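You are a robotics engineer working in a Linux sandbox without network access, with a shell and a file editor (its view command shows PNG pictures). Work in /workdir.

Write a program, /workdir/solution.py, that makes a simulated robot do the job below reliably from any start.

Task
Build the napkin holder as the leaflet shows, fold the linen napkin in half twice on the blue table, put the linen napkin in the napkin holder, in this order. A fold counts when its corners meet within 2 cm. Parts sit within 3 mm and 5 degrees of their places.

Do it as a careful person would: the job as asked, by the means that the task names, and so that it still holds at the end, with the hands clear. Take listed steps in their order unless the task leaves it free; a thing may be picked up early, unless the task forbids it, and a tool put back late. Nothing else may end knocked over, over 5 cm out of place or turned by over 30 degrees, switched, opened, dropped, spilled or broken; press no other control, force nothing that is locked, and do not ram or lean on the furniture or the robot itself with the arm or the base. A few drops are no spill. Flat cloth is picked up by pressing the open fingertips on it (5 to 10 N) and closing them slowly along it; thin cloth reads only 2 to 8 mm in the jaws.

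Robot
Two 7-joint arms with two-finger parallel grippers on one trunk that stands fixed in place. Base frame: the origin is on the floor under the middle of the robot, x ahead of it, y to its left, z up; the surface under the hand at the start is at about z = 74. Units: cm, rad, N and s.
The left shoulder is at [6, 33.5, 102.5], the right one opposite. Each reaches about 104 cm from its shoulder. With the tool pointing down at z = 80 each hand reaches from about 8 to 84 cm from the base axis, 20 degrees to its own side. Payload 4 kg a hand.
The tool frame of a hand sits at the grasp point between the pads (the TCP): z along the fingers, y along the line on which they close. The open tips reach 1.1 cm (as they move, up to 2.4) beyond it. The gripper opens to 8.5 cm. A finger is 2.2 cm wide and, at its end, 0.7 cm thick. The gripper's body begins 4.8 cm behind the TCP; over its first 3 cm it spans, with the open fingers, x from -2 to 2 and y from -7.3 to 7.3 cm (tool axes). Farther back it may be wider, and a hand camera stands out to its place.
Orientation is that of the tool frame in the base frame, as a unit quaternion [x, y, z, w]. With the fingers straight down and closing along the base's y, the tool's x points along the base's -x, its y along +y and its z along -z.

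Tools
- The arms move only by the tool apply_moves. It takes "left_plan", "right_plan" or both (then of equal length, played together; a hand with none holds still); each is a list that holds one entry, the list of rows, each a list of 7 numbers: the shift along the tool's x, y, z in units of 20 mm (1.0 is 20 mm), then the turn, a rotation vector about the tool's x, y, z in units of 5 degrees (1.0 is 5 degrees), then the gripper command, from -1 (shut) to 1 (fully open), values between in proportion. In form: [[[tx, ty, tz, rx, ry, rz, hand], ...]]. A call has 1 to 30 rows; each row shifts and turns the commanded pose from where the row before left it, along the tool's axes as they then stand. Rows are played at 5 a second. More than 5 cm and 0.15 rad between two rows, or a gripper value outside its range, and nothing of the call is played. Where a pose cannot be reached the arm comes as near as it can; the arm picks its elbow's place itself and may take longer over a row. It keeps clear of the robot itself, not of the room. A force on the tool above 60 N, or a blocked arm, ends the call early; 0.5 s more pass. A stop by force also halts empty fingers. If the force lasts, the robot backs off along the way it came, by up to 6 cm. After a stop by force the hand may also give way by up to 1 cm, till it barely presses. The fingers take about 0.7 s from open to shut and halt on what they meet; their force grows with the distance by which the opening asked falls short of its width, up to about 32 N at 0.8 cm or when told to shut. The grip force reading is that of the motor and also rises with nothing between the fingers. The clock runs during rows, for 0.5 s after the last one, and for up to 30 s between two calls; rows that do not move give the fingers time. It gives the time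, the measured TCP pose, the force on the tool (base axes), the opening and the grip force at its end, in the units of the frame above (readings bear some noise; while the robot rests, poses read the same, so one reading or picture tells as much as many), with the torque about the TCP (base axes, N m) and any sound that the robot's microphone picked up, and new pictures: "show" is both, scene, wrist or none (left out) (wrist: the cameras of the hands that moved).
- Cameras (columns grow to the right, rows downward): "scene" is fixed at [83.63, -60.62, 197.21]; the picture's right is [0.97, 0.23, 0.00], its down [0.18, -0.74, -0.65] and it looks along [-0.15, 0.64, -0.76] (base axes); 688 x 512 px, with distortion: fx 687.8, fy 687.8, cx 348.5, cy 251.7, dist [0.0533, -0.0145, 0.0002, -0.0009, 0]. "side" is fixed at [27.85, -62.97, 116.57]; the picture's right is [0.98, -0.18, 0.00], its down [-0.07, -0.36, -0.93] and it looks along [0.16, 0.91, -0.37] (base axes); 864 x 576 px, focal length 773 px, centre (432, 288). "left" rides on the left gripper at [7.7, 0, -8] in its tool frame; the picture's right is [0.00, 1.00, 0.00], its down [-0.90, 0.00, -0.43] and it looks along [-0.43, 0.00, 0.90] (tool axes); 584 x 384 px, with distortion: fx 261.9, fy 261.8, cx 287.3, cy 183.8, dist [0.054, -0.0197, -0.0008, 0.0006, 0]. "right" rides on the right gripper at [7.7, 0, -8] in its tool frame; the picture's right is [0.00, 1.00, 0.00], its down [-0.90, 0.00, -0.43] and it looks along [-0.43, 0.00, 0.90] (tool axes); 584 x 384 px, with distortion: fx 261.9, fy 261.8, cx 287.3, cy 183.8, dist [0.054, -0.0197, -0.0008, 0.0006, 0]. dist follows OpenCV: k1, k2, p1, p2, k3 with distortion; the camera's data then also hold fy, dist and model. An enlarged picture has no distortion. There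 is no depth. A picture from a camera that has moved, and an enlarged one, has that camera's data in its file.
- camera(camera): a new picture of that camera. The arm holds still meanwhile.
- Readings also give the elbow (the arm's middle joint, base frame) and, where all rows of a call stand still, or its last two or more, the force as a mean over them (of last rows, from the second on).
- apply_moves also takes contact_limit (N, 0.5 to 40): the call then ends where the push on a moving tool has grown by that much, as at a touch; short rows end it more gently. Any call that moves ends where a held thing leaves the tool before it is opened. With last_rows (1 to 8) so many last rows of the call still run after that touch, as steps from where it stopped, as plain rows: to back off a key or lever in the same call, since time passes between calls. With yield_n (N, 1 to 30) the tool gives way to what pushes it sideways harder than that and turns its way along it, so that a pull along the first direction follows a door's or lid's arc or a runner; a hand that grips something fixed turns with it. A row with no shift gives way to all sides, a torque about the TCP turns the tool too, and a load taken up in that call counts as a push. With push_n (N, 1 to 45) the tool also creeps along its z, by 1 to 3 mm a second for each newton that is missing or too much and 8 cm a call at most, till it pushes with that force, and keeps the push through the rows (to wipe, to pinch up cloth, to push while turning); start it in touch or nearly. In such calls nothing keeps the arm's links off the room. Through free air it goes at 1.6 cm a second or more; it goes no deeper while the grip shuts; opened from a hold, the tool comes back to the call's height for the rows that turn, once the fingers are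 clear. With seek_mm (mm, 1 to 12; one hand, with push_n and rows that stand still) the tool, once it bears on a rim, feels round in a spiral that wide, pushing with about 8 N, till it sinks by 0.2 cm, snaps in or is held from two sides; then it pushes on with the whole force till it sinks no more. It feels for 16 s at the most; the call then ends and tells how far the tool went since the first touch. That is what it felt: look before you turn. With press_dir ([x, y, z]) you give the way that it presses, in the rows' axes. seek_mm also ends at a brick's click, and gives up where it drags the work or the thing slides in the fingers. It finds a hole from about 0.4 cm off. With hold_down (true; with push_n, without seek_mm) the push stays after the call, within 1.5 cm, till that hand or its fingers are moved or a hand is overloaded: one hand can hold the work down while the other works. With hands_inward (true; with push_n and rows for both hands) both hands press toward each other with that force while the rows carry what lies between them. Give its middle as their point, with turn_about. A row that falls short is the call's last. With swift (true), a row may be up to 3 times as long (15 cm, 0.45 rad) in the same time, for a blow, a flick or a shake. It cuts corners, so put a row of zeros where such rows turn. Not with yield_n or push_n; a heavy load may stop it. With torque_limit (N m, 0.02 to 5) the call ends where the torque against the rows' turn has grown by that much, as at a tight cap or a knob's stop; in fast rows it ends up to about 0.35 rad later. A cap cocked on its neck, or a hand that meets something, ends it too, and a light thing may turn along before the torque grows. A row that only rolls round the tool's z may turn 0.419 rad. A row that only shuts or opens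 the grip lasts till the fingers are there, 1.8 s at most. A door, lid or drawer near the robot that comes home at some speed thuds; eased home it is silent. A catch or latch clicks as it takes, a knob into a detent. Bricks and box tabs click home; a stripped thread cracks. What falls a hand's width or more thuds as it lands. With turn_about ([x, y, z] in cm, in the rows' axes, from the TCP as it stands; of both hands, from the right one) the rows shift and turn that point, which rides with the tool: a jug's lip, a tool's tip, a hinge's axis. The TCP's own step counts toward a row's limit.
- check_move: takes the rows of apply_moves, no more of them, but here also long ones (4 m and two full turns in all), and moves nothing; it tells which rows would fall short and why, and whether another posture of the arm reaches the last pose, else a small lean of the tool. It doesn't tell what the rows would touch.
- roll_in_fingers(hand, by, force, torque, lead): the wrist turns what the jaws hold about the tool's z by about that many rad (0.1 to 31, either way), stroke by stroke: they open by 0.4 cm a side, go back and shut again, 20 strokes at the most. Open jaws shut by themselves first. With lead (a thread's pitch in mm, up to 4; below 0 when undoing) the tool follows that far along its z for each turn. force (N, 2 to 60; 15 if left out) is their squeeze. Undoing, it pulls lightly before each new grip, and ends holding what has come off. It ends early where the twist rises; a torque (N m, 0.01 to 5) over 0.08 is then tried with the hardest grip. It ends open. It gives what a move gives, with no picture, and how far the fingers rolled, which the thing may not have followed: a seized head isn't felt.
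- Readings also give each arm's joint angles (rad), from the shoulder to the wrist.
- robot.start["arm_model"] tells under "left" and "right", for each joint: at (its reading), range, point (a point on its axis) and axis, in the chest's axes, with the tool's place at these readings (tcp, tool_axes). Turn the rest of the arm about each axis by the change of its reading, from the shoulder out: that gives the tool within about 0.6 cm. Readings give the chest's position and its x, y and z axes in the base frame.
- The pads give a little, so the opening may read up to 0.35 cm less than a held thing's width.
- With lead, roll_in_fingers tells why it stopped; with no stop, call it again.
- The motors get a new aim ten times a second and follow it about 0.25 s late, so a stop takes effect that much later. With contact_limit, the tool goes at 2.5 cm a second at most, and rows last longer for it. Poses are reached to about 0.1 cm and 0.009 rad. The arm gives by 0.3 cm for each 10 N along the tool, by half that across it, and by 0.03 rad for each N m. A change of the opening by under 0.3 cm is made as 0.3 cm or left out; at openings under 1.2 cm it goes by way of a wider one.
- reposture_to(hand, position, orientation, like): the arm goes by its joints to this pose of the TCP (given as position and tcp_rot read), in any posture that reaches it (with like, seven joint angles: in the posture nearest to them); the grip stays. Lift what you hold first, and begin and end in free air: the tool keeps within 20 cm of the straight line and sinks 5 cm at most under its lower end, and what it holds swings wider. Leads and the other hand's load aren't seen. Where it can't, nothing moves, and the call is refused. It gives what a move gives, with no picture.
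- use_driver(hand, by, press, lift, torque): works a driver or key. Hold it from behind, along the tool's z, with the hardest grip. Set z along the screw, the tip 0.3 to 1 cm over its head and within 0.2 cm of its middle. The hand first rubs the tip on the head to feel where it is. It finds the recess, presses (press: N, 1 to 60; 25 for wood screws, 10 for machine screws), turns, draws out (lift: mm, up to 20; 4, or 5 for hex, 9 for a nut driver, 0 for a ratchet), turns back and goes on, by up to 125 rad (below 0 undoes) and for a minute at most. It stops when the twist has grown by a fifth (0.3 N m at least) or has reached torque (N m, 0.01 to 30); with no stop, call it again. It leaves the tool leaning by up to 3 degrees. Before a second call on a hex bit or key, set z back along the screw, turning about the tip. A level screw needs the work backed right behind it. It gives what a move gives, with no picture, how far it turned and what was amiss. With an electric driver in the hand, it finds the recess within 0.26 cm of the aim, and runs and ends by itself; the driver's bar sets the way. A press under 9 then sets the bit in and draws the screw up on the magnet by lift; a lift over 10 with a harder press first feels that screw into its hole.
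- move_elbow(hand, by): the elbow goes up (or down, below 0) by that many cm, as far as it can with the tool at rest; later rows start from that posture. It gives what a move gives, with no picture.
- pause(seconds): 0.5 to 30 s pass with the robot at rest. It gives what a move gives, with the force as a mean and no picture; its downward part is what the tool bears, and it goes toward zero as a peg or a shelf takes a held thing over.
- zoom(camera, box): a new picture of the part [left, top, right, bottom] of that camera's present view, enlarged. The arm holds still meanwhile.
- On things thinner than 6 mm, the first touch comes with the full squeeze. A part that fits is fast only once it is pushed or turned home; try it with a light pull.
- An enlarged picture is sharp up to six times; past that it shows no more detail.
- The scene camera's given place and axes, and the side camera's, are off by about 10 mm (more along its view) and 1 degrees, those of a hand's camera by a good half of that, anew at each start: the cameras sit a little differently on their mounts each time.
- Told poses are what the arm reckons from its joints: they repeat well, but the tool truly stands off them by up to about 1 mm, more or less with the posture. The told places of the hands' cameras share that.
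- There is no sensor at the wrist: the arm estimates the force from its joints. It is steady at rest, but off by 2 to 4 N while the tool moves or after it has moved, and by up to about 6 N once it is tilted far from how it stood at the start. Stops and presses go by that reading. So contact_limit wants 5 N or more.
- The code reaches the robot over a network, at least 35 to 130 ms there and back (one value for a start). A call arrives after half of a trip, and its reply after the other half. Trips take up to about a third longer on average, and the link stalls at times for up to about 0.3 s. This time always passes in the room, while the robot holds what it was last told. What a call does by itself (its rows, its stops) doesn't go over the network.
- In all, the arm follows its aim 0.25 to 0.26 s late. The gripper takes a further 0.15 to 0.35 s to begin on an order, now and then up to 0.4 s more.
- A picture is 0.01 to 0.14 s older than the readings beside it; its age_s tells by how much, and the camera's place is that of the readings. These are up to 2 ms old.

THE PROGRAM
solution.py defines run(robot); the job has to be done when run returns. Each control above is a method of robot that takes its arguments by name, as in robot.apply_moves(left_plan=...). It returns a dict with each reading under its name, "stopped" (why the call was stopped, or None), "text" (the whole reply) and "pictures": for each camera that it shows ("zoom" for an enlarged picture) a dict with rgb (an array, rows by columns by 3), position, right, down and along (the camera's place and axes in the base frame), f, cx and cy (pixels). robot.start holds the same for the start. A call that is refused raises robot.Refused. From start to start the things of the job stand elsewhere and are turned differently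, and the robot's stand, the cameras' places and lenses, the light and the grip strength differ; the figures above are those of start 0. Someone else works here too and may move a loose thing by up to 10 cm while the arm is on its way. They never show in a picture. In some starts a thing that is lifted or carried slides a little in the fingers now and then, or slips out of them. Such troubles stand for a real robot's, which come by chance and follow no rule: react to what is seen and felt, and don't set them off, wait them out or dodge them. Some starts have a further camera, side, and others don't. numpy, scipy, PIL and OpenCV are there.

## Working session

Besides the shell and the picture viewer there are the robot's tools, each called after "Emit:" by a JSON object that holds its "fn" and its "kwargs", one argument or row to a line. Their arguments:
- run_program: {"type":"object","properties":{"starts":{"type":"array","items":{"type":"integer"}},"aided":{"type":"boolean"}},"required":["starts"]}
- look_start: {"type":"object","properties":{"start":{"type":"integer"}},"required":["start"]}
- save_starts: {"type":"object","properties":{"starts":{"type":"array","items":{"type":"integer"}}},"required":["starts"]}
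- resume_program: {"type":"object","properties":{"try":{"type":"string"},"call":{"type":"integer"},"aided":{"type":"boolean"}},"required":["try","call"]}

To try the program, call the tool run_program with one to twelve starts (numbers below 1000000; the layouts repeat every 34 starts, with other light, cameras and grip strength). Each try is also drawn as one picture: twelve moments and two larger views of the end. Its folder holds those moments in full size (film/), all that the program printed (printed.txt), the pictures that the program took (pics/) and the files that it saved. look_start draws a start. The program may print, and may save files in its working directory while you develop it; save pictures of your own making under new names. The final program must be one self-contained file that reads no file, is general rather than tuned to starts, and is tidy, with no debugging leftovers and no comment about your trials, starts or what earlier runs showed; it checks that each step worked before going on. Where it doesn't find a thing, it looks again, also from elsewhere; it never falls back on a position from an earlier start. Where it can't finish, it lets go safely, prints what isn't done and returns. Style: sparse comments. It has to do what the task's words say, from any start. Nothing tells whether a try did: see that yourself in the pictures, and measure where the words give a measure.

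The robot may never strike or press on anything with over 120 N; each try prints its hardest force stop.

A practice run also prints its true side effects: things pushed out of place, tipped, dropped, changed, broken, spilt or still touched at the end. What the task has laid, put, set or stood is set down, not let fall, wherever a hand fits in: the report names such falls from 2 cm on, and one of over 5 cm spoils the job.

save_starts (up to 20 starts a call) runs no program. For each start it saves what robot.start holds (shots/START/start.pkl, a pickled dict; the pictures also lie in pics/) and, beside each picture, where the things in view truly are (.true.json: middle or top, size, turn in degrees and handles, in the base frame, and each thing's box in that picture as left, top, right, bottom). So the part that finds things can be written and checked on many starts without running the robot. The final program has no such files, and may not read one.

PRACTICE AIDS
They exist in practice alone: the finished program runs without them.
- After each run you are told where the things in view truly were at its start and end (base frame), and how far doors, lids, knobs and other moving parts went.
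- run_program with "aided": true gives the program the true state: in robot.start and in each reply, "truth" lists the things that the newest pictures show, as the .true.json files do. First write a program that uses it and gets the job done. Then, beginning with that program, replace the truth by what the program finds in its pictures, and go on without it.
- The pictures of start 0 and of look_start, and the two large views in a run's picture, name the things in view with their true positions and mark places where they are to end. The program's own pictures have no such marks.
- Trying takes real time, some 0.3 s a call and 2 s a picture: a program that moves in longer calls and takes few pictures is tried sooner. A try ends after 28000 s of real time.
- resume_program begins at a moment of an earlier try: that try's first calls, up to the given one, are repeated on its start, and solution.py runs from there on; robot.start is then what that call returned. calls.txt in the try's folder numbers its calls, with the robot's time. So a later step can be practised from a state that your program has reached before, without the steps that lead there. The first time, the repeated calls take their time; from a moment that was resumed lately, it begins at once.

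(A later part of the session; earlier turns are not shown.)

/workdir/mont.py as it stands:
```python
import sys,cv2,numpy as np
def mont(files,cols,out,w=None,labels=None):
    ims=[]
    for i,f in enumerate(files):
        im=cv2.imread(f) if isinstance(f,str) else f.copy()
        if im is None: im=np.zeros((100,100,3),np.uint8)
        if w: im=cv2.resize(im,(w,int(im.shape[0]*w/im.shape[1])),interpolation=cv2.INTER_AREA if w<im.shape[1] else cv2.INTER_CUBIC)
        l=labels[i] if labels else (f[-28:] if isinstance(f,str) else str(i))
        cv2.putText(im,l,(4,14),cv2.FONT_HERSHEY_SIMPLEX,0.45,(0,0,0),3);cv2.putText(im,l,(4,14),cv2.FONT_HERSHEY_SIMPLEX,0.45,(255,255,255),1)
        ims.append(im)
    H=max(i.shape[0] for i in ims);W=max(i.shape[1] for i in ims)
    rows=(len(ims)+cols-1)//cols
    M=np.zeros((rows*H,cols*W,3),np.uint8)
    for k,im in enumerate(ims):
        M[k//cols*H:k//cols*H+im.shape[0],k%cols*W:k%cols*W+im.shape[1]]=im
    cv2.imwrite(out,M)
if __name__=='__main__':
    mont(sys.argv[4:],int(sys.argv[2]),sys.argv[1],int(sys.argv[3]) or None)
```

View /workdir/v/a.jpg

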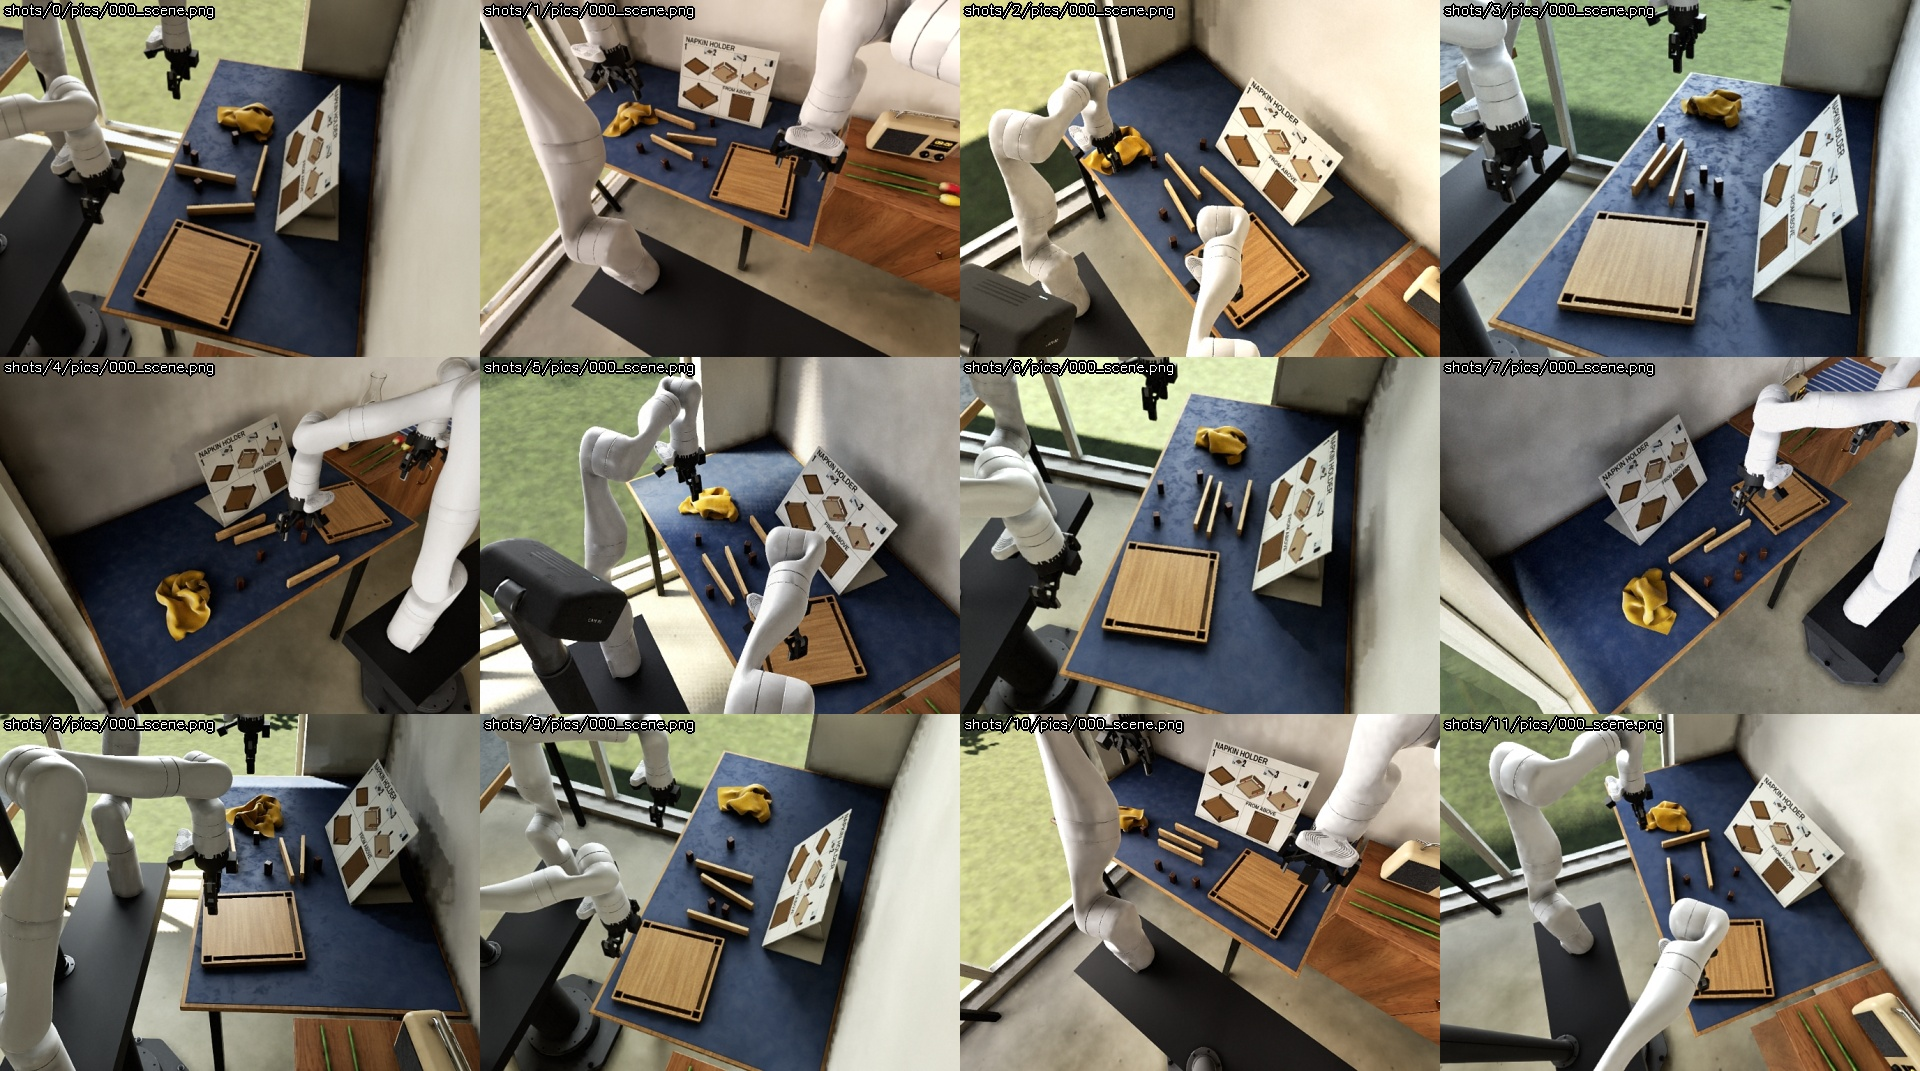

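View /workdir/v/b.jpg

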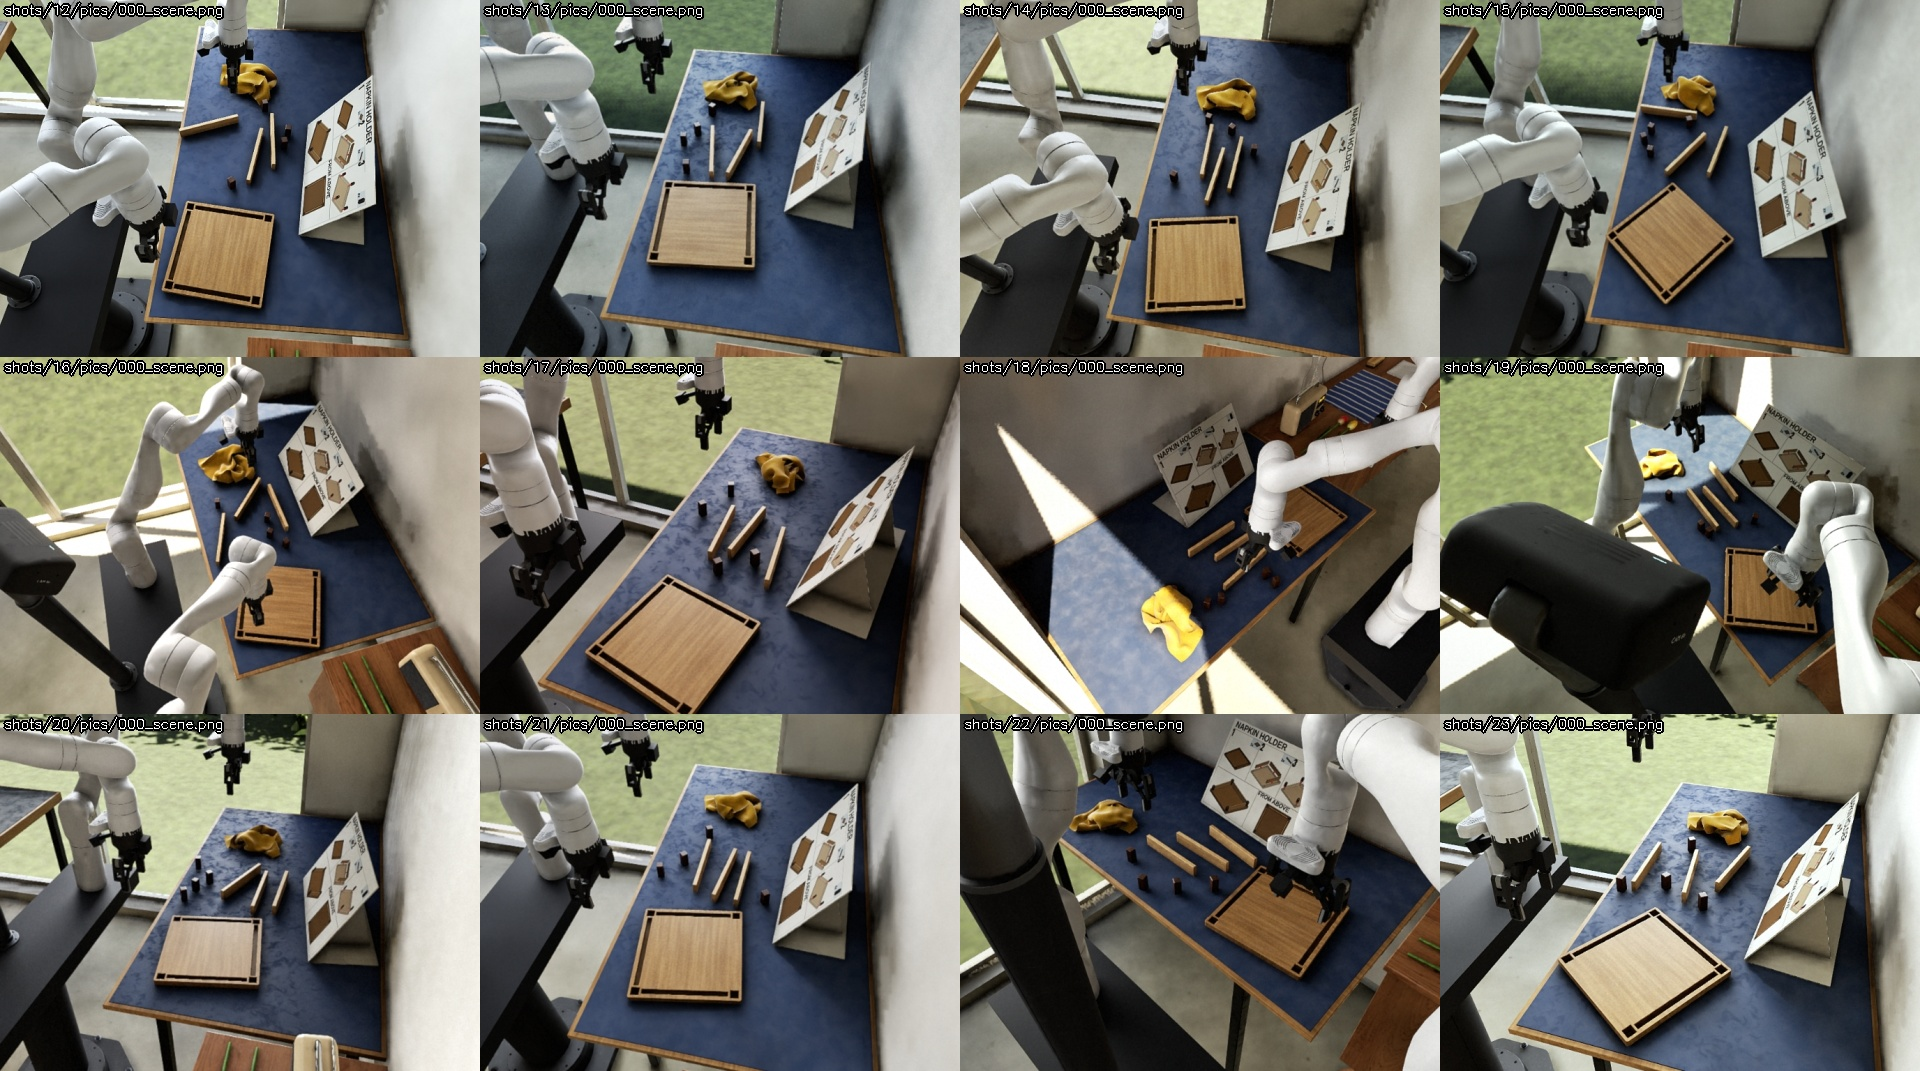

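```bash
cd /workdir; python3 mont.py v/d.jpg 4 480 $(for i in 0 1 2 3 4 5 6 7 8 9 10 11 12 13 14 15; do echo shots/$i/pics/000_left.png; done); grep -ho '{"name": "leaflet[^}]*}' shots/*/pics/*.true.json | sort -u
```

```text
{"name": "leaflet", "centre": [77.4, 44.6, 87.3], "size": [42.0, 19.3, 26.5], "yaw": -87.0, "tilt": 0, "foot_top_z": [74.0, 100.5], "box": [147, 236, 415, 386]}
{"name": "leaflet", "centre": [77.4, 44.6, 87.3], "size": [42.0, 19.3, 26.5], "yaw": -87.0, "tilt": 0, "foot_top_z": [74.0, 100.5], "box": [348, 54, 602, 224]}
{"name": "leaflet", "centre": [77.4, 44.6, 87.3], "size": [42.0, 19.3, 26.5], "yaw": -87.0, "tilt": 0, "foot_top_z": [74.0, 100.5], "box": [396, 289, 597, 372]}
{"name": "leaflet", "centre": [77.4, 44.6, 87.3], "size": [42.0, 19.3, 26.5], "yaw": -87.0, "tilt": 0, "foot_top_z": [74.0, 100.5], "box": [397, 166, 563, 457]}
{"name": "leaflet", "centre": [80.0, 52.1, 87.3], "size": [42.0, 19.3, 26.5], "yaw": -91.0, "tilt": 0, "foot_top_z": [74.0, 100.5], "box": [122, 234, 433, 386]}
{"name": "leaflet", "centre": [80.0, 52.1, 87.3], "size": [42.0, 19.3, 26.5], "yaw": -91.0, "tilt": 0, "foot_top_z": [74.0, 100.5], "box": [399, 62, 523, 257]}
{"name": "leaflet", "centre": [80.0, 52.1, 87.3], "size": [42.0, 19.3, 26.5], "yaw": -91.0, "tilt": 0, "foot_top_z": [74.0, 100.5], "box": [412, 40, 632, 255]}
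{"name": "leaflet", "centre": [80.0, 52.1, 87.3], "size": [42.0, 19.3, 26.5], "yaw": -91.0, "tilt": 0, "foot_top_z": [74.0, 100.5], "box": [430, 314, 597, 381]}
{"name": "leaflet", "centre": [81.8, 40.8, 87.3], "size": [42.0, 19.3, 26.5], "yaw": -95.0, "tilt": 0, "foot_top_z": [74.0, 100.5], "box": [12, 249, 323, 387]}
{"name": "leaflet", "centre": [81.8, 40.8, 87.3], "size": [42.0, 19.3, 26.5], "yaw": -95.0, "tilt": 0, "foot_top_z": [74.0, 100.5], "box": [343, 277, 597, 386]}
{"name": "leaflet", "centre": [81.8, 40.8, 87.3], "size": [42.0, 19.3, 26.5], "yaw": -95.0, "tilt": 0, "foot_top_z": [74.0, 100.5], "box": [428, 108, 539, 352]}
{"name": "leaflet", "centre": [81.8, 40.8, 87.3], "size": [42.0, 19.3, 26.5], "yaw": -95.0, "tilt": 0, "foot_top_z": [74.0, 100.5], "box": [515, 85, 739, 287]}
{"name": "leaflet", "centre": [82.8, 42.4, 87.3], "size": [42.0, 19.3, 26.5], "yaw": -91.0, "tilt": 0, "foot_top_z": [74.0, 100.5], "box": [319, 58, 451, 195]}
{"name": "leaflet", "centre": [82.8, 42.4, 87.3], "size": [42.0, 19.3, 26.5], "yaw": -91.0, "tilt": 0, "foot_top_z": [74.0, 100.5], "box": [350, 316, 597, 386]}
{"name": "leaflet", "centre": [82.8, 42.4, 87.3], "size": [42.0, 19.3, 26.5], "yaw": -91.0, "tilt": 0, "foot_top_z": [74.0, 100.5], "box": [513, 282, 656, 479]}
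{"name": "leaflet", "centre": [82.8, 42.4, 87.3], "size": [42.0, 19.3, 26.5], "yaw": -91.0, "tilt": 0, "foot_top_z": [74.0, 100.5], "box": [54, 261, 332, 387]}
```

View /workdir/v/d.jpg

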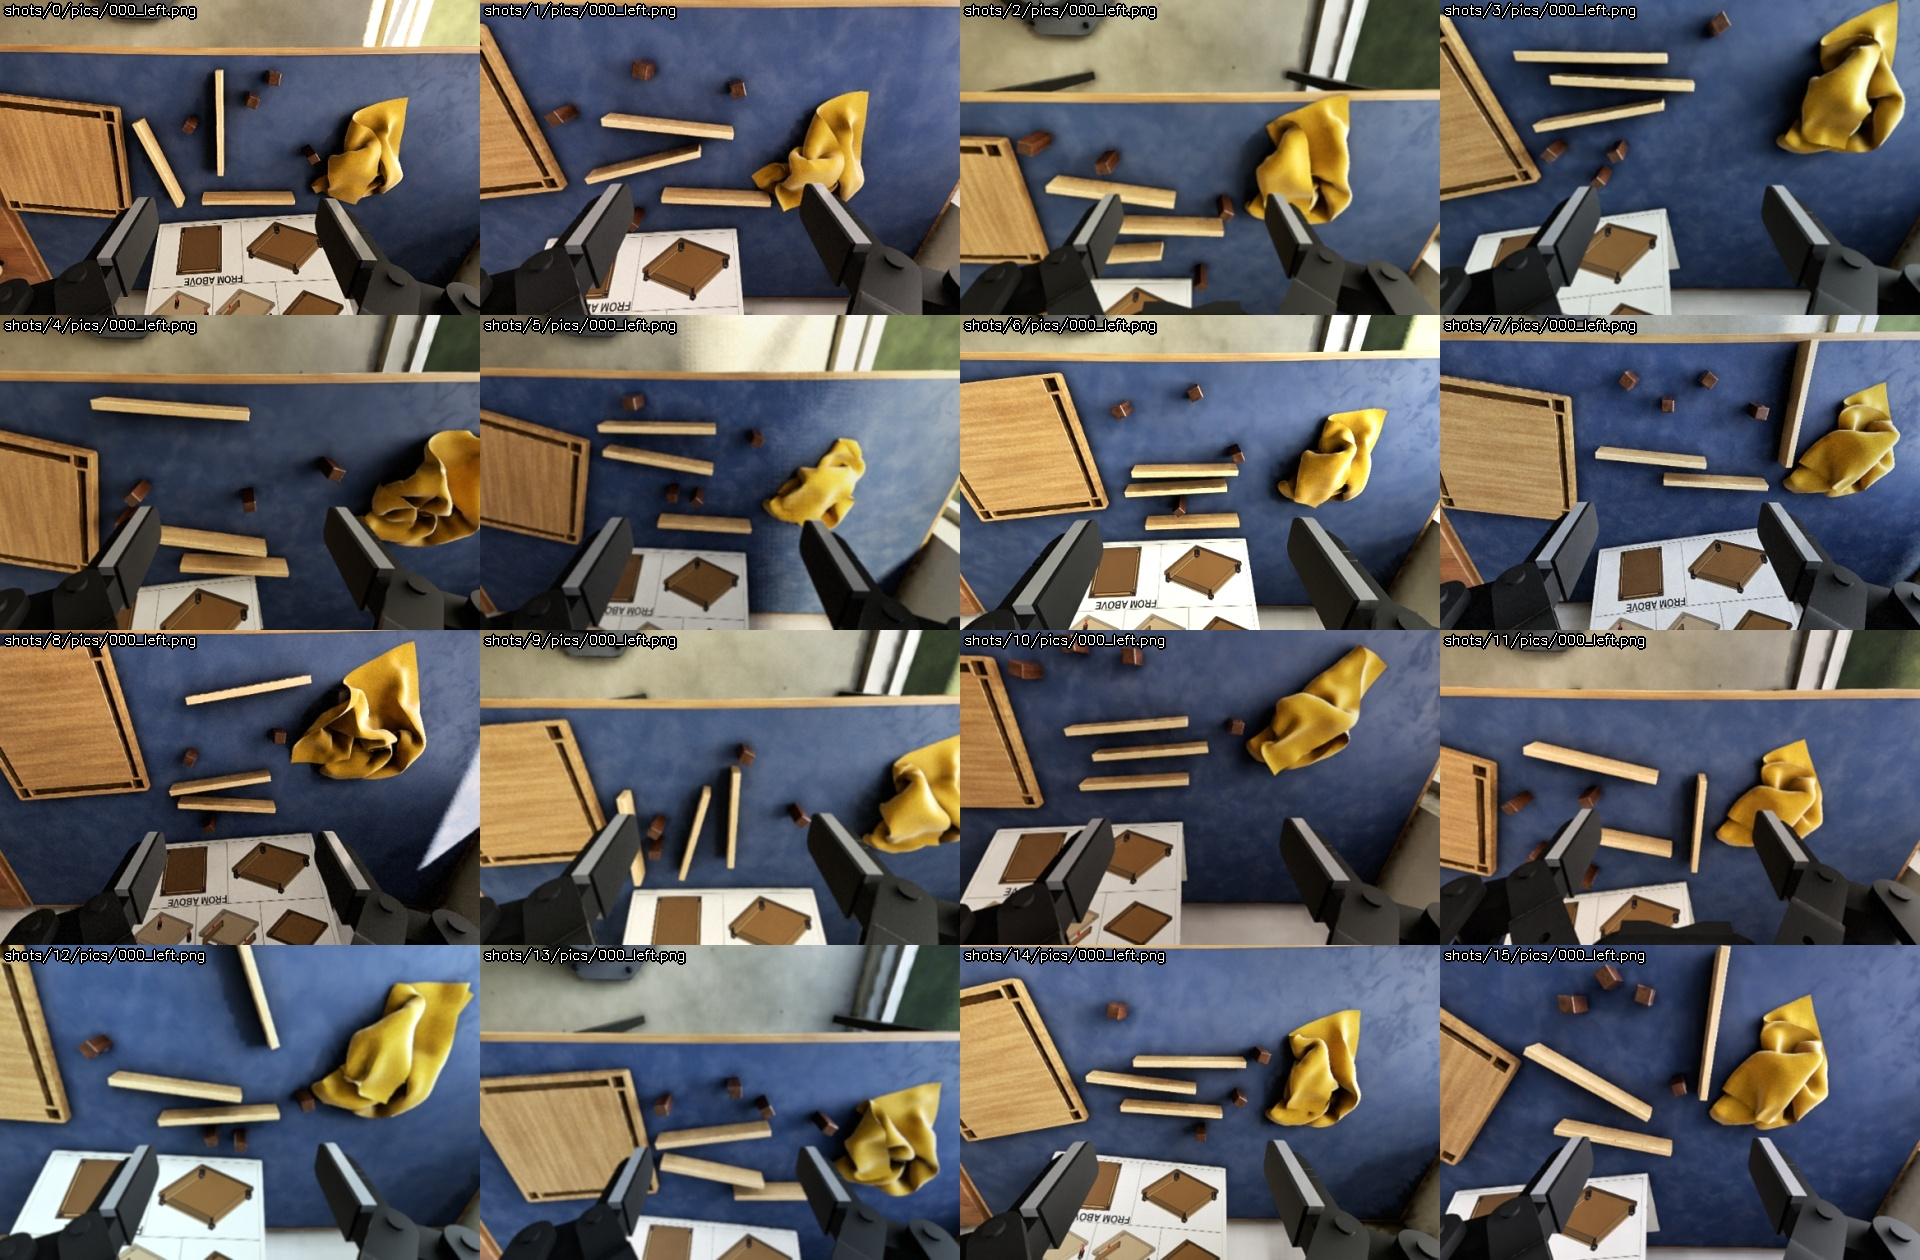

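```bash
cd /workdir; python3 - <<'E'
import json,glob,numpy as np
for i in range(34):
    for f in glob.glob(f'shots/{i}/pics/*left.true.json'):
        for t in json.load(open(f))['things']:
            if t['name']=='linen napkin':
                c=np.array(t['centre']); print(i,c,[list(map(float,np.round(np.array(p)-[c[0],c[1],74],1))) for p in t['own_corners']])
E
cat > solution.py <<'E'
import numpy as np, cv2, time
def run(robot):
    t=time.time()
    r=robot.zoom(camera='side',box=[540,60,800,310]); print(r['text'][-400:], {k:(v.shape if hasattr(v,'shape') and v.ndim>1 else v) for k,v in r['pictures']['zoom'].items()})
    r=robot.zoom(camera='left',box=[380,110,510,260]); print({k:(v.shape if hasattr(v,'shape') and v.ndim>1 else v) for k,v in r['pictures']['zoom'].items()})
    r=robot.zoom(camera='left',box=[0,0,584,384]); print({k:(v.shape if hasattr(v,'shape') and v.ndim>1 else v) for k,v in r['pictures']['zoom'].items()})
    r=robot.zoom(camera='right',box=[230,125,430,295])
    r=robot.zoom(camera='left',box=[190,260,410,384])
    print(time.time()-t)
    r=robot.check_move(right_plan=[[[-5,25,10,0,0,0,1],[0,5,0,0,0,0,1],[0,5,0,0,0,0,1],[0,5,0,0,0,0,1]]]); print(r)
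    r=robot.apply_moves(left_plan=[[[0,1,0,0,0,0,1]]*10],show='wrist'); print(r['text'], r.keys())
    print([m for m in dir(robot) if not m.startswith('_')])
E
```

```text
0 [57.  71.2 76.2] [[0.9, -2.7, 0.6], [7.5, -7.7, 0.9], [8.4, 0.4, 3.6], [-14.7, 6.3, 0.2]]
1 [60.6 77.9 76.3] [[1.6, -3.1, 0.3], [2.4, -11.3, 0.1], [6.8, -5.8, 5.4], [-14.1, 6.7, 0.1]]
2 [48.2 72.2 76.1] [[2.2, -3.2, 0.3], [8.9, -4.1, 0.4], [4.4, 1.8, 5.1], [-14.2, 5.9, 0.3]]
3 [52.5 81.9 76.2] [[2.3, -3.2, 0.2], [8.9, -4.6, 0.4], [6.2, 0.8, 5.0], [-14.4, 4.3, 0.3]]
4 [54.1 79.6 76. ] [[1.5, -2.8, 0.3], [7.7, -7.2, 0.5], [-3.4, -6.1, 0.1], [-12.1, 9.8, 0.2]]
5 [57.4 77.9 76.3] [[1.7, -3.2, 0.2], [7.1, -7.9, 0.7], [7.0, -1.8, 5.0], [-8.5, 8.6, 0.3]]
6 [55.5 79.4 76.3] [[0.8, -2.9, 0.6], [6.9, -6.4, 0.5], [8.1, -1.0, 3.0], [-12.0, 8.8, 0.3]]
7 [54.7 81.  76. ] [[1.8, -3.9, 0.1], [8.6, -7.0, 0.9], [6.6, 3.0, 2.3], [-13.7, 3.4, 0.1]]
8 [46.9 74.8 76. ] [[2.4, -2.2, 0.3], [9.1, -3.1, 0.9], [5.6, -13.0, 0.1], [-15.6, 4.8, 0.2]]
9 [53.6 87.6 76.1] [[2.0, -3.3, 0.1], [9.4, -3.3, 0.7], [4.7, 3.0, 4.7], [-14.7, 4.9, 0.1]]
10 [46.4 79.3 76.3] [[0.4, -2.7, 0.1], [7.0, -7.0, 0.4], [8.5, -4.6, 4.4], [-9.2, 12.1, 0.3]]
11 [54.7 76.  76. ] [[1.8, -3.9, 0.1], [8.6, -7.0, 0.9], [6.6, 3.0, 2.3], [-13.7, 3.4, 0.1]]
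12 [53.  80.9 76.1] [[1.3, -2.7, 0.4], [6.9, -7.6, 0.9], [5.1, 0.5, 4.6], [-10.5, 11.2, 0.3]]
13 [55.6 78.3 76.1] [[2.3, -2.8, 0.5], [8.4, -6.1, 1.1], [3.0, 1.1, 4.7], [-13.8, 6.8, 0.3]]
14 [53.8 77.5 75.9] [[1.9, -2.3, 0.1], [9.5, -5.4, 0.3], [5.0, 1.3, 4.6], [-14.4, 5.7, 0.2]]
15 [54.7 76.  76. ] [[1.8, -3.9, 0.1], [8.6, -7.0, 0.9], [6.6, 3.0, 2.3], [-13.7, 3.4, 0.1]]
16 [50.5 72.8 75.8] [[2.1, -2.1, 1.1], [8.0, -6.0, 0.6], [-1.4, -7.6, 0.1], [-13.2, 8.5, 0.2]]
17 [53.7 85.9 76.2] [[-0.7, -3.3, 0.1], [5.2, -9.2, 0.8], [4.9, -9.6, 3.0], [-9.7, 12.8, 0.2]]
18 [53.3 77.5 76.1] [[1.8, -2.9, 0.6], [9.0, -4.8, 0.2], [7.7, -0.2, 3.8], [-13.7, 6.9, 0.3]]
19 [48.8 78.3 76.2] [[1.9, -3.5, 0.1], [7.9, -6.9, 0.2], [8.7, 0.5, 3.4], [-14.0, 5.2, 0.1]]
20 [55.9 71.8 75.9] [[2.6, -2.2, 0.3], [9.7, -5.5, 0.6], [6.8, 0.6, 4.8], [-14.7, 4.8, 0.4]]
21 [56.5 75.2 76. ] [[2.5, -3.6, 0.1], [8.8, -6.2, 0.9], [5.4, -0.1, 4.5], [-13.4, 6.9, 0.1]]
22 [50.9 81.2 76.1] [[-0.2, -1.3, 0.0], [4.2, -9.6, 0.7], [7.3, -4.1, 3.5], [-11.0, 11.6, 0.1]]
23 [57.5 76.1 75.9] [[1.0, -3.5, 0.2], [7.2, -6.9, 0.6], [6.3, 0.7, 4.3], [-13.9, 8.7, 0.1]]
24 [53.5 73.3 76.2] [[1.3, -0.8, 0.1], [5.9, -8.6, 0.6], [6.1, -2.0, 4.5], [-10.7, 10.7, 0.1]]
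25 [59.2 75.6 76.3] [[0.8, -2.8, 0.1], [7.0, -6.9, 0.1], [9.1, -1.4, 3.5], [-13.5, 8.1, 0.1]]
26 [55.8 75.1 76.1] [[-1.6, -2.5, 0.0], [3.6, -9.2, 0.5], [7.3, -2.7, 4.4], [-8.7, 13.2, 0.1]]
27 [40.6 84.2 75.8] [[2.3, -1.8, 0.0], [9.0, -5.7, 0.6], [6.9, 0.3, 3.3], [-14.5, 7.0, 0.4]]
28 [54.7 71.  76. ] [[1.8, -3.9, 0.1], [8.6, -7.0, 0.9], [6.6, 3.0, 2.3], [-13.7, 3.4, 0.1]]
29 [45.6 76.  75.8] [[1.8, -2.7, 0.2], [9.0, -4.2, 1.0], [-2.0, -7.8, 0.1], [-13.5, 4.5, 0.4]]
30 [57.6 80.6 76.6] [[3.6, -1.8, 0.1], [9.8, -4.9, 0.7], [5.1, 3.7, 6.6], [-12.4, 2.1, 0.1]]
31 [44.7 81.  76. ] [[1.8, -3.9, 0.1], [8.6, -7.0, 0.9], [6.6, 3.0, 2.3], [-13.7, 3.4, 0.1]]
32 [56.4 73.7 75.8] [[0.4, -2.0, 0.1], [6.1, -8.8, 0.6], [-1.7, -6.2, 0.7], [-10.5, 11.3, 0.4]]
33 [57.6 72.1 75.8] [[2.2, -1.7, 0.9], [8.2, -5.3, 1.0], [-3.4, -8.6, 0.1], [-11.9, 9.1, 0.3]]
```

Emit:
{"fn": "run_program", "kwargs": {
  "starts": [0],
  "aided": true
}}

```text
start 0: the program ran to its end; ended at 3 s after 7 calls; force stops 0; side effects: none; picture: runs/003_start0/film.png
truly, at the start (base frame, cm): napkin holder middle [56.6, 6.3, 74.9], turned -6.0 degrees; corner post middle [38.2, 51.1, 76.4], turned 84.0 degrees; corner post middle [47.1, 35.6, 76.4], turned -125.0 degrees; corner post middle [53.5, 60.1, 76.4], turned 125.0 degrees; corner post middle [42.2, 47.5, 76.4], turned -111.0 degrees; side slat middle [56.8, 28.4, 75.8], turned -163.0 degrees; side slat middle [47.7, 41.4, 75.8], turned 179.0 degrees; side slat middle [65.4, 47.4, 75.8], turned -89.0 degrees; linen napkin middle [57.0, 71.2, 76.2], its own corners [[57.9, 68.5, 74.6], [64.5, 63.5, 74.9], [65.4, 71.6, 77.6], [42.3, 77.5, 74.2]], 24% lying open; blue table top [68.5, 49.0, 74.0], turned 180.0 degrees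; napkin holder top [56.6, 6.3, 75.8], turned -6.0 degrees
truly, at the end (base frame, cm): napkin holder middle [56.6, 6.3, 74.9], turned -6.0 degrees; corner post middle [38.2, 51.1, 76.4], turned 84.0 degrees; corner post middle [47.1, 35.6, 76.4], turned -125.0 degrees; corner post middle [53.5, 60.1, 76.4], turned 125.0 degrees; corner post middle [42.2, 47.5, 76.4], turned -111.0 degrees; side slat middle [56.8, 28.4, 75.8], turned -163.0 degrees; side slat middle [47.7, 41.4, 75.8], turned 179.0 degrees; side slat middle [65.4, 47.4, 75.8], turned -89.0 degrees; linen napkin middle [57.0, 71.2, 76.2], its own corners [[57.9, 68.5, 74.6], [64.5, 63.5, 74.9], [65.4, 71.6, 77.6], [42.3, 77.5, 74.2]], 24% lying open; blue table top [68.5, 49.0, 74.0], turned 180.0 degrees; napkin holder top [56.6, 6.3, 75.8], turned -6.0 degrees
st', 'centre': [47.1, 35.6, 76.4], 'size': [2.0, 2.0, 4.8], 'yaw': -125.0, 'tilt': 0, 'foot_top_z': [74.0, 78.8]}, {'name': 'corner post', 'centre': [53.5, 60.1, 76.4], 'size': [2.0, 2.0, 4.8], 'yaw': 125.0, 'tilt': 0, 'foot_top_z': [74.0, 78.8]}, {'name': 'corner post', 'centre': [42.2, 47.5, 76.4], 'size': [2.0, 2.0, 4.8], 'yaw': -111.0, 'tilt': 0, 'foot_top_z': [74.0, 78.8]}, {'name': 'side slat', 'centre': [56.8, 28.4, 75.8], 'size': [21.2, 1.2, 3.6], 'yaw': -163.0, 'tilt': 0, 'foot_top_z': [74.0, 77.6]}, {'name': 'side slat', 'centre': [47.7, 41.4, 75.8], 'size': [21.2, 1.2, 3.6], 'yaw': 179.0, 'tilt': 0, 'foot_top_z': [74.0, 77.6]}, {'name': 'side slat', 'centre': [65.4, 47.4, 75.8], 'size': [21.2, 1.2, 3.6], 'yaw': -89.0, 'tilt': 0, 'foot_top_z': [74.0, 77.6]}, {'name': 'linen napkin', 'centre': [57.0, 71.2, 76.2], 'corners': [[62.3, 62.0, 75.5], [64.2, 76.6, 75.4], [42.3, 77.5, 74.2], [44.7, 68.9, 74.6]], 'top_z': 79.9, 'own_corners':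 [[57.9, 68.5, 74.6], [64.5, 63.5, 74.9], [65.4, 71.6, 77.6], [42.3, 77.5, 74.2]], 'lies_open': 0.24}, {'name': 'blue table', 'top': [68.5, 49.0, 74.0], 'size': [68.0, 118.0], 'yaw': 180.0}, {'name': 'napkin holder', 'top': [56.6, 6.3, 75.8], 'size': [22.4, 22.4], 'yaw': -6.0}], 'pictures': {}}
t: 3.4
left_position: [41.46, 64.8, 109.1]
left_tcp_rot: [0.001, 1.0, -0.001, 0.0]
left_ft_force: [2.0, -0.4, 1.1]
left_wrist_torque: [-0.08, 0.11, 0.03]
left_gripper_width: 8.53
left_grip_force: 0.0
left_joint angles: [-0.429, 0.414, 0.501, 1.227, -0.195, 1.55, -2.241]
left_elbow: [21.4, 40.68, 140.89]
right_position: [37.62, 0.32, 107.57]
right_tcp_rot: [0.001, 1.0, 0.0, -0.001]
right_ft_force: [-0.7, 0.3, -1.1]
right_wrist_torque: [-0.09, -0.08, -0.09]
right_gripper_width: 8.53
right_grip_force: 0.1
right_joint angles: [0.864, 0.356, 0.084, 1.323, -0.03, 1.466, 2.358]
right_elbow: [16.01, -22.2, 141.91]
left joints allow a turn about the tool's z of: [6.283, -0.873]
chest position: [-0.01, 0.0, 102.49]
chest axes: [[1.0, 0.0001, 0.0], [-0.0001, 1.0, 0.0], [0.0, 0.0, 1.0]] dict_keys(['stopped', 'text', 't', 'left_position', 'left_tcp_rot', 'left_ft_force', 'left_wrist_torque', 'left_gripper_width', 'left_grip_force', 'left_joint angles', 'left_elbow', 'right_position', 'right_tcp_rot', 'right_ft_force', 'right_wrist_torque', 'right_gripper_width', 'right_grip_force', 'right_joint angles', 'right_elbow', "left joints allow a turn about the tool's z of", 'chest position', 'chest axes', 'truth', 'pictures'])
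['Refused', 'start']
```

```bash
cd /workdir; ls -R runs/003_start0; cat runs/003_start0/calls.txt; cut -c1-900 runs/003_start0/printed.txt | head -20
```

```text
runs/003_start0:
calls.txt
film
film.png
pics
printed.txt
solution.py

runs/003_start0/film:
00_0s.png
01_0s.png
02_0s.png
03_0s.png
04_0s.png
05_0s.png
06_3s.png
07_3s.png
08_3s.png
09_3s.png
10_3s.png
11_3s.png

runs/003_start0/pics:
000_left.json
000_left.png
000_right.json
000_right.png
000_scene.json
000_scene.png
000_side.json
000_side.png
001_zoom.json
001_zoom.png
002_zoom.json
002_zoom.png
003_zoom.json
003_zoom.png
004_zoom.json
004_zoom.png
005_zoom.json
005_zoom.png
007_left.json
007_left.png
1 0.1 s zoom
2 0.2 s zoom
3 0.3 s zoom
4 0.5 s zoom
5 0.6 s zoom
6 0.7 s check_move
7 3.4 s apply_moves
2.30 times; it has an f, cx and cy of its own {'position': array([ 27.85, -62.97, 116.57]), 'right': array([ 0.9842, -0.1771,  0.    ]), 'down': array([-0.0654, -0.3635, -0.9293]), 'along': array([ 0.1646,  0.9146, -0.3693]), 'f': 1781.2, 'cx': -116.4, 'cy': 525.3, 'age_s': 0.032, 'rgb': (576, 864, 3)}
{'position': array([ 33.69,  44.88, 117.01]), 'right': array([ 1.6e-03,  1.0e+00, -7.0e-04]), 'down': array([ 0.9027, -0.0011,  0.4303]), 'along': array([ 0.4303, -0.0013, -0.9027]), 'f': 679.2, 'cx': -107.6, 'cy': 189.2, 'age_s': 0.024, 'rgb': (385, 584, 3)}
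{'position': array([ 33.69,  44.88, 117.01]), 'right': array([ 1.4e-03,  1.0e+00, -8.0e-04]), 'down': array([ 9.027e-01, -9.000e-04,  4.302e-01]), 'along': array([ 0.4302, -0.0012, -0.9027]), 'f': 268.4, 'cx': 287.7, 'cy': 184.2, 'age_s': 0.043, 'rgb': (385, 584, 3)}
2.690958261489868
{'stopped': None, 'text': 'right hand would fall short: row 1, 2, 3, 4 (row 1: joint 4 at its end (1 is at the shoulder); short by 27.4 cm and 0.0 rad; no clear posture reaches the last pose from here)', 'right hand would fall short': 'row 1, 2, 3, 4 (row 1: joint 4 at its end (1 is at the shoulder); short by 27.4 cm and 0.0 rad; no clear posture reaches the last pose from here)', 'truth': [{'name': 'napkin holder', 'centre': [56.6, 6.3, 74.9], 'size': [27.8, 27.8, 1.8], 'yaw': -6.0, 'tilt': 0, 'foot_top_z': [74.0, 75.8]}, {'name': 'corner post', 'centre': [38.2, 51.1, 76.4], 'size': [2.0, 2.0, 4.8], 'yaw': 84.0, 'tilt': 0, 'foot_top_z': [74.0, 78.8]}, {'name': 'corner post', 'centre': [47.1, 35.6, 76.4], 'size': [2.0, 2.0, 4.8], 'yaw': -125.0, 'tilt': 0, 'foot_top_z': [74.0, 78.8]}, {'name': 'corner post', 'centre': [53.5, 60.1, 76.4], 'size': [2.0, 2.0, 4.8], 'yaw': 125.0, 'tilt': 0, '
t: 3.4
left_position: [41.46, 64.8, 109.1]
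left_tcp_rot: [0.001, 1.0, -0.001, 0.0]
left_ft_force: [2.0, -0.4, 1.1]
left_wrist_torque: [-0.08, 0.11, 0.03]
left_gripper_width: 8.53
left_grip_force: 0.0
left_joint angles: [-0.429, 0.414, 0.501, 1.227, -0.195, 1.55, -2.241]
left_elbow: [21.4, 40.68, 140.89]
right_position: [37.62, 0.32, 107.57]
right_tcp_rot: [0.001, 1.0, 0.0, -0.001]
right_ft_force: [-0.7, 0.3, -1.1]
right_wrist_torque: [-0.09, -0.08, -0.09]
right_gripper_width: 8.53
right_grip_force: 0.1
```

```bash
cd /workdir; P=runs/003_start0/pics; python3 mont.py v/a.jpg 2 0 $P/001_zoom.png $P/002_zoom.png $P/004_zoom.png $P/005_zoom.png
```

```text
(no output)
```

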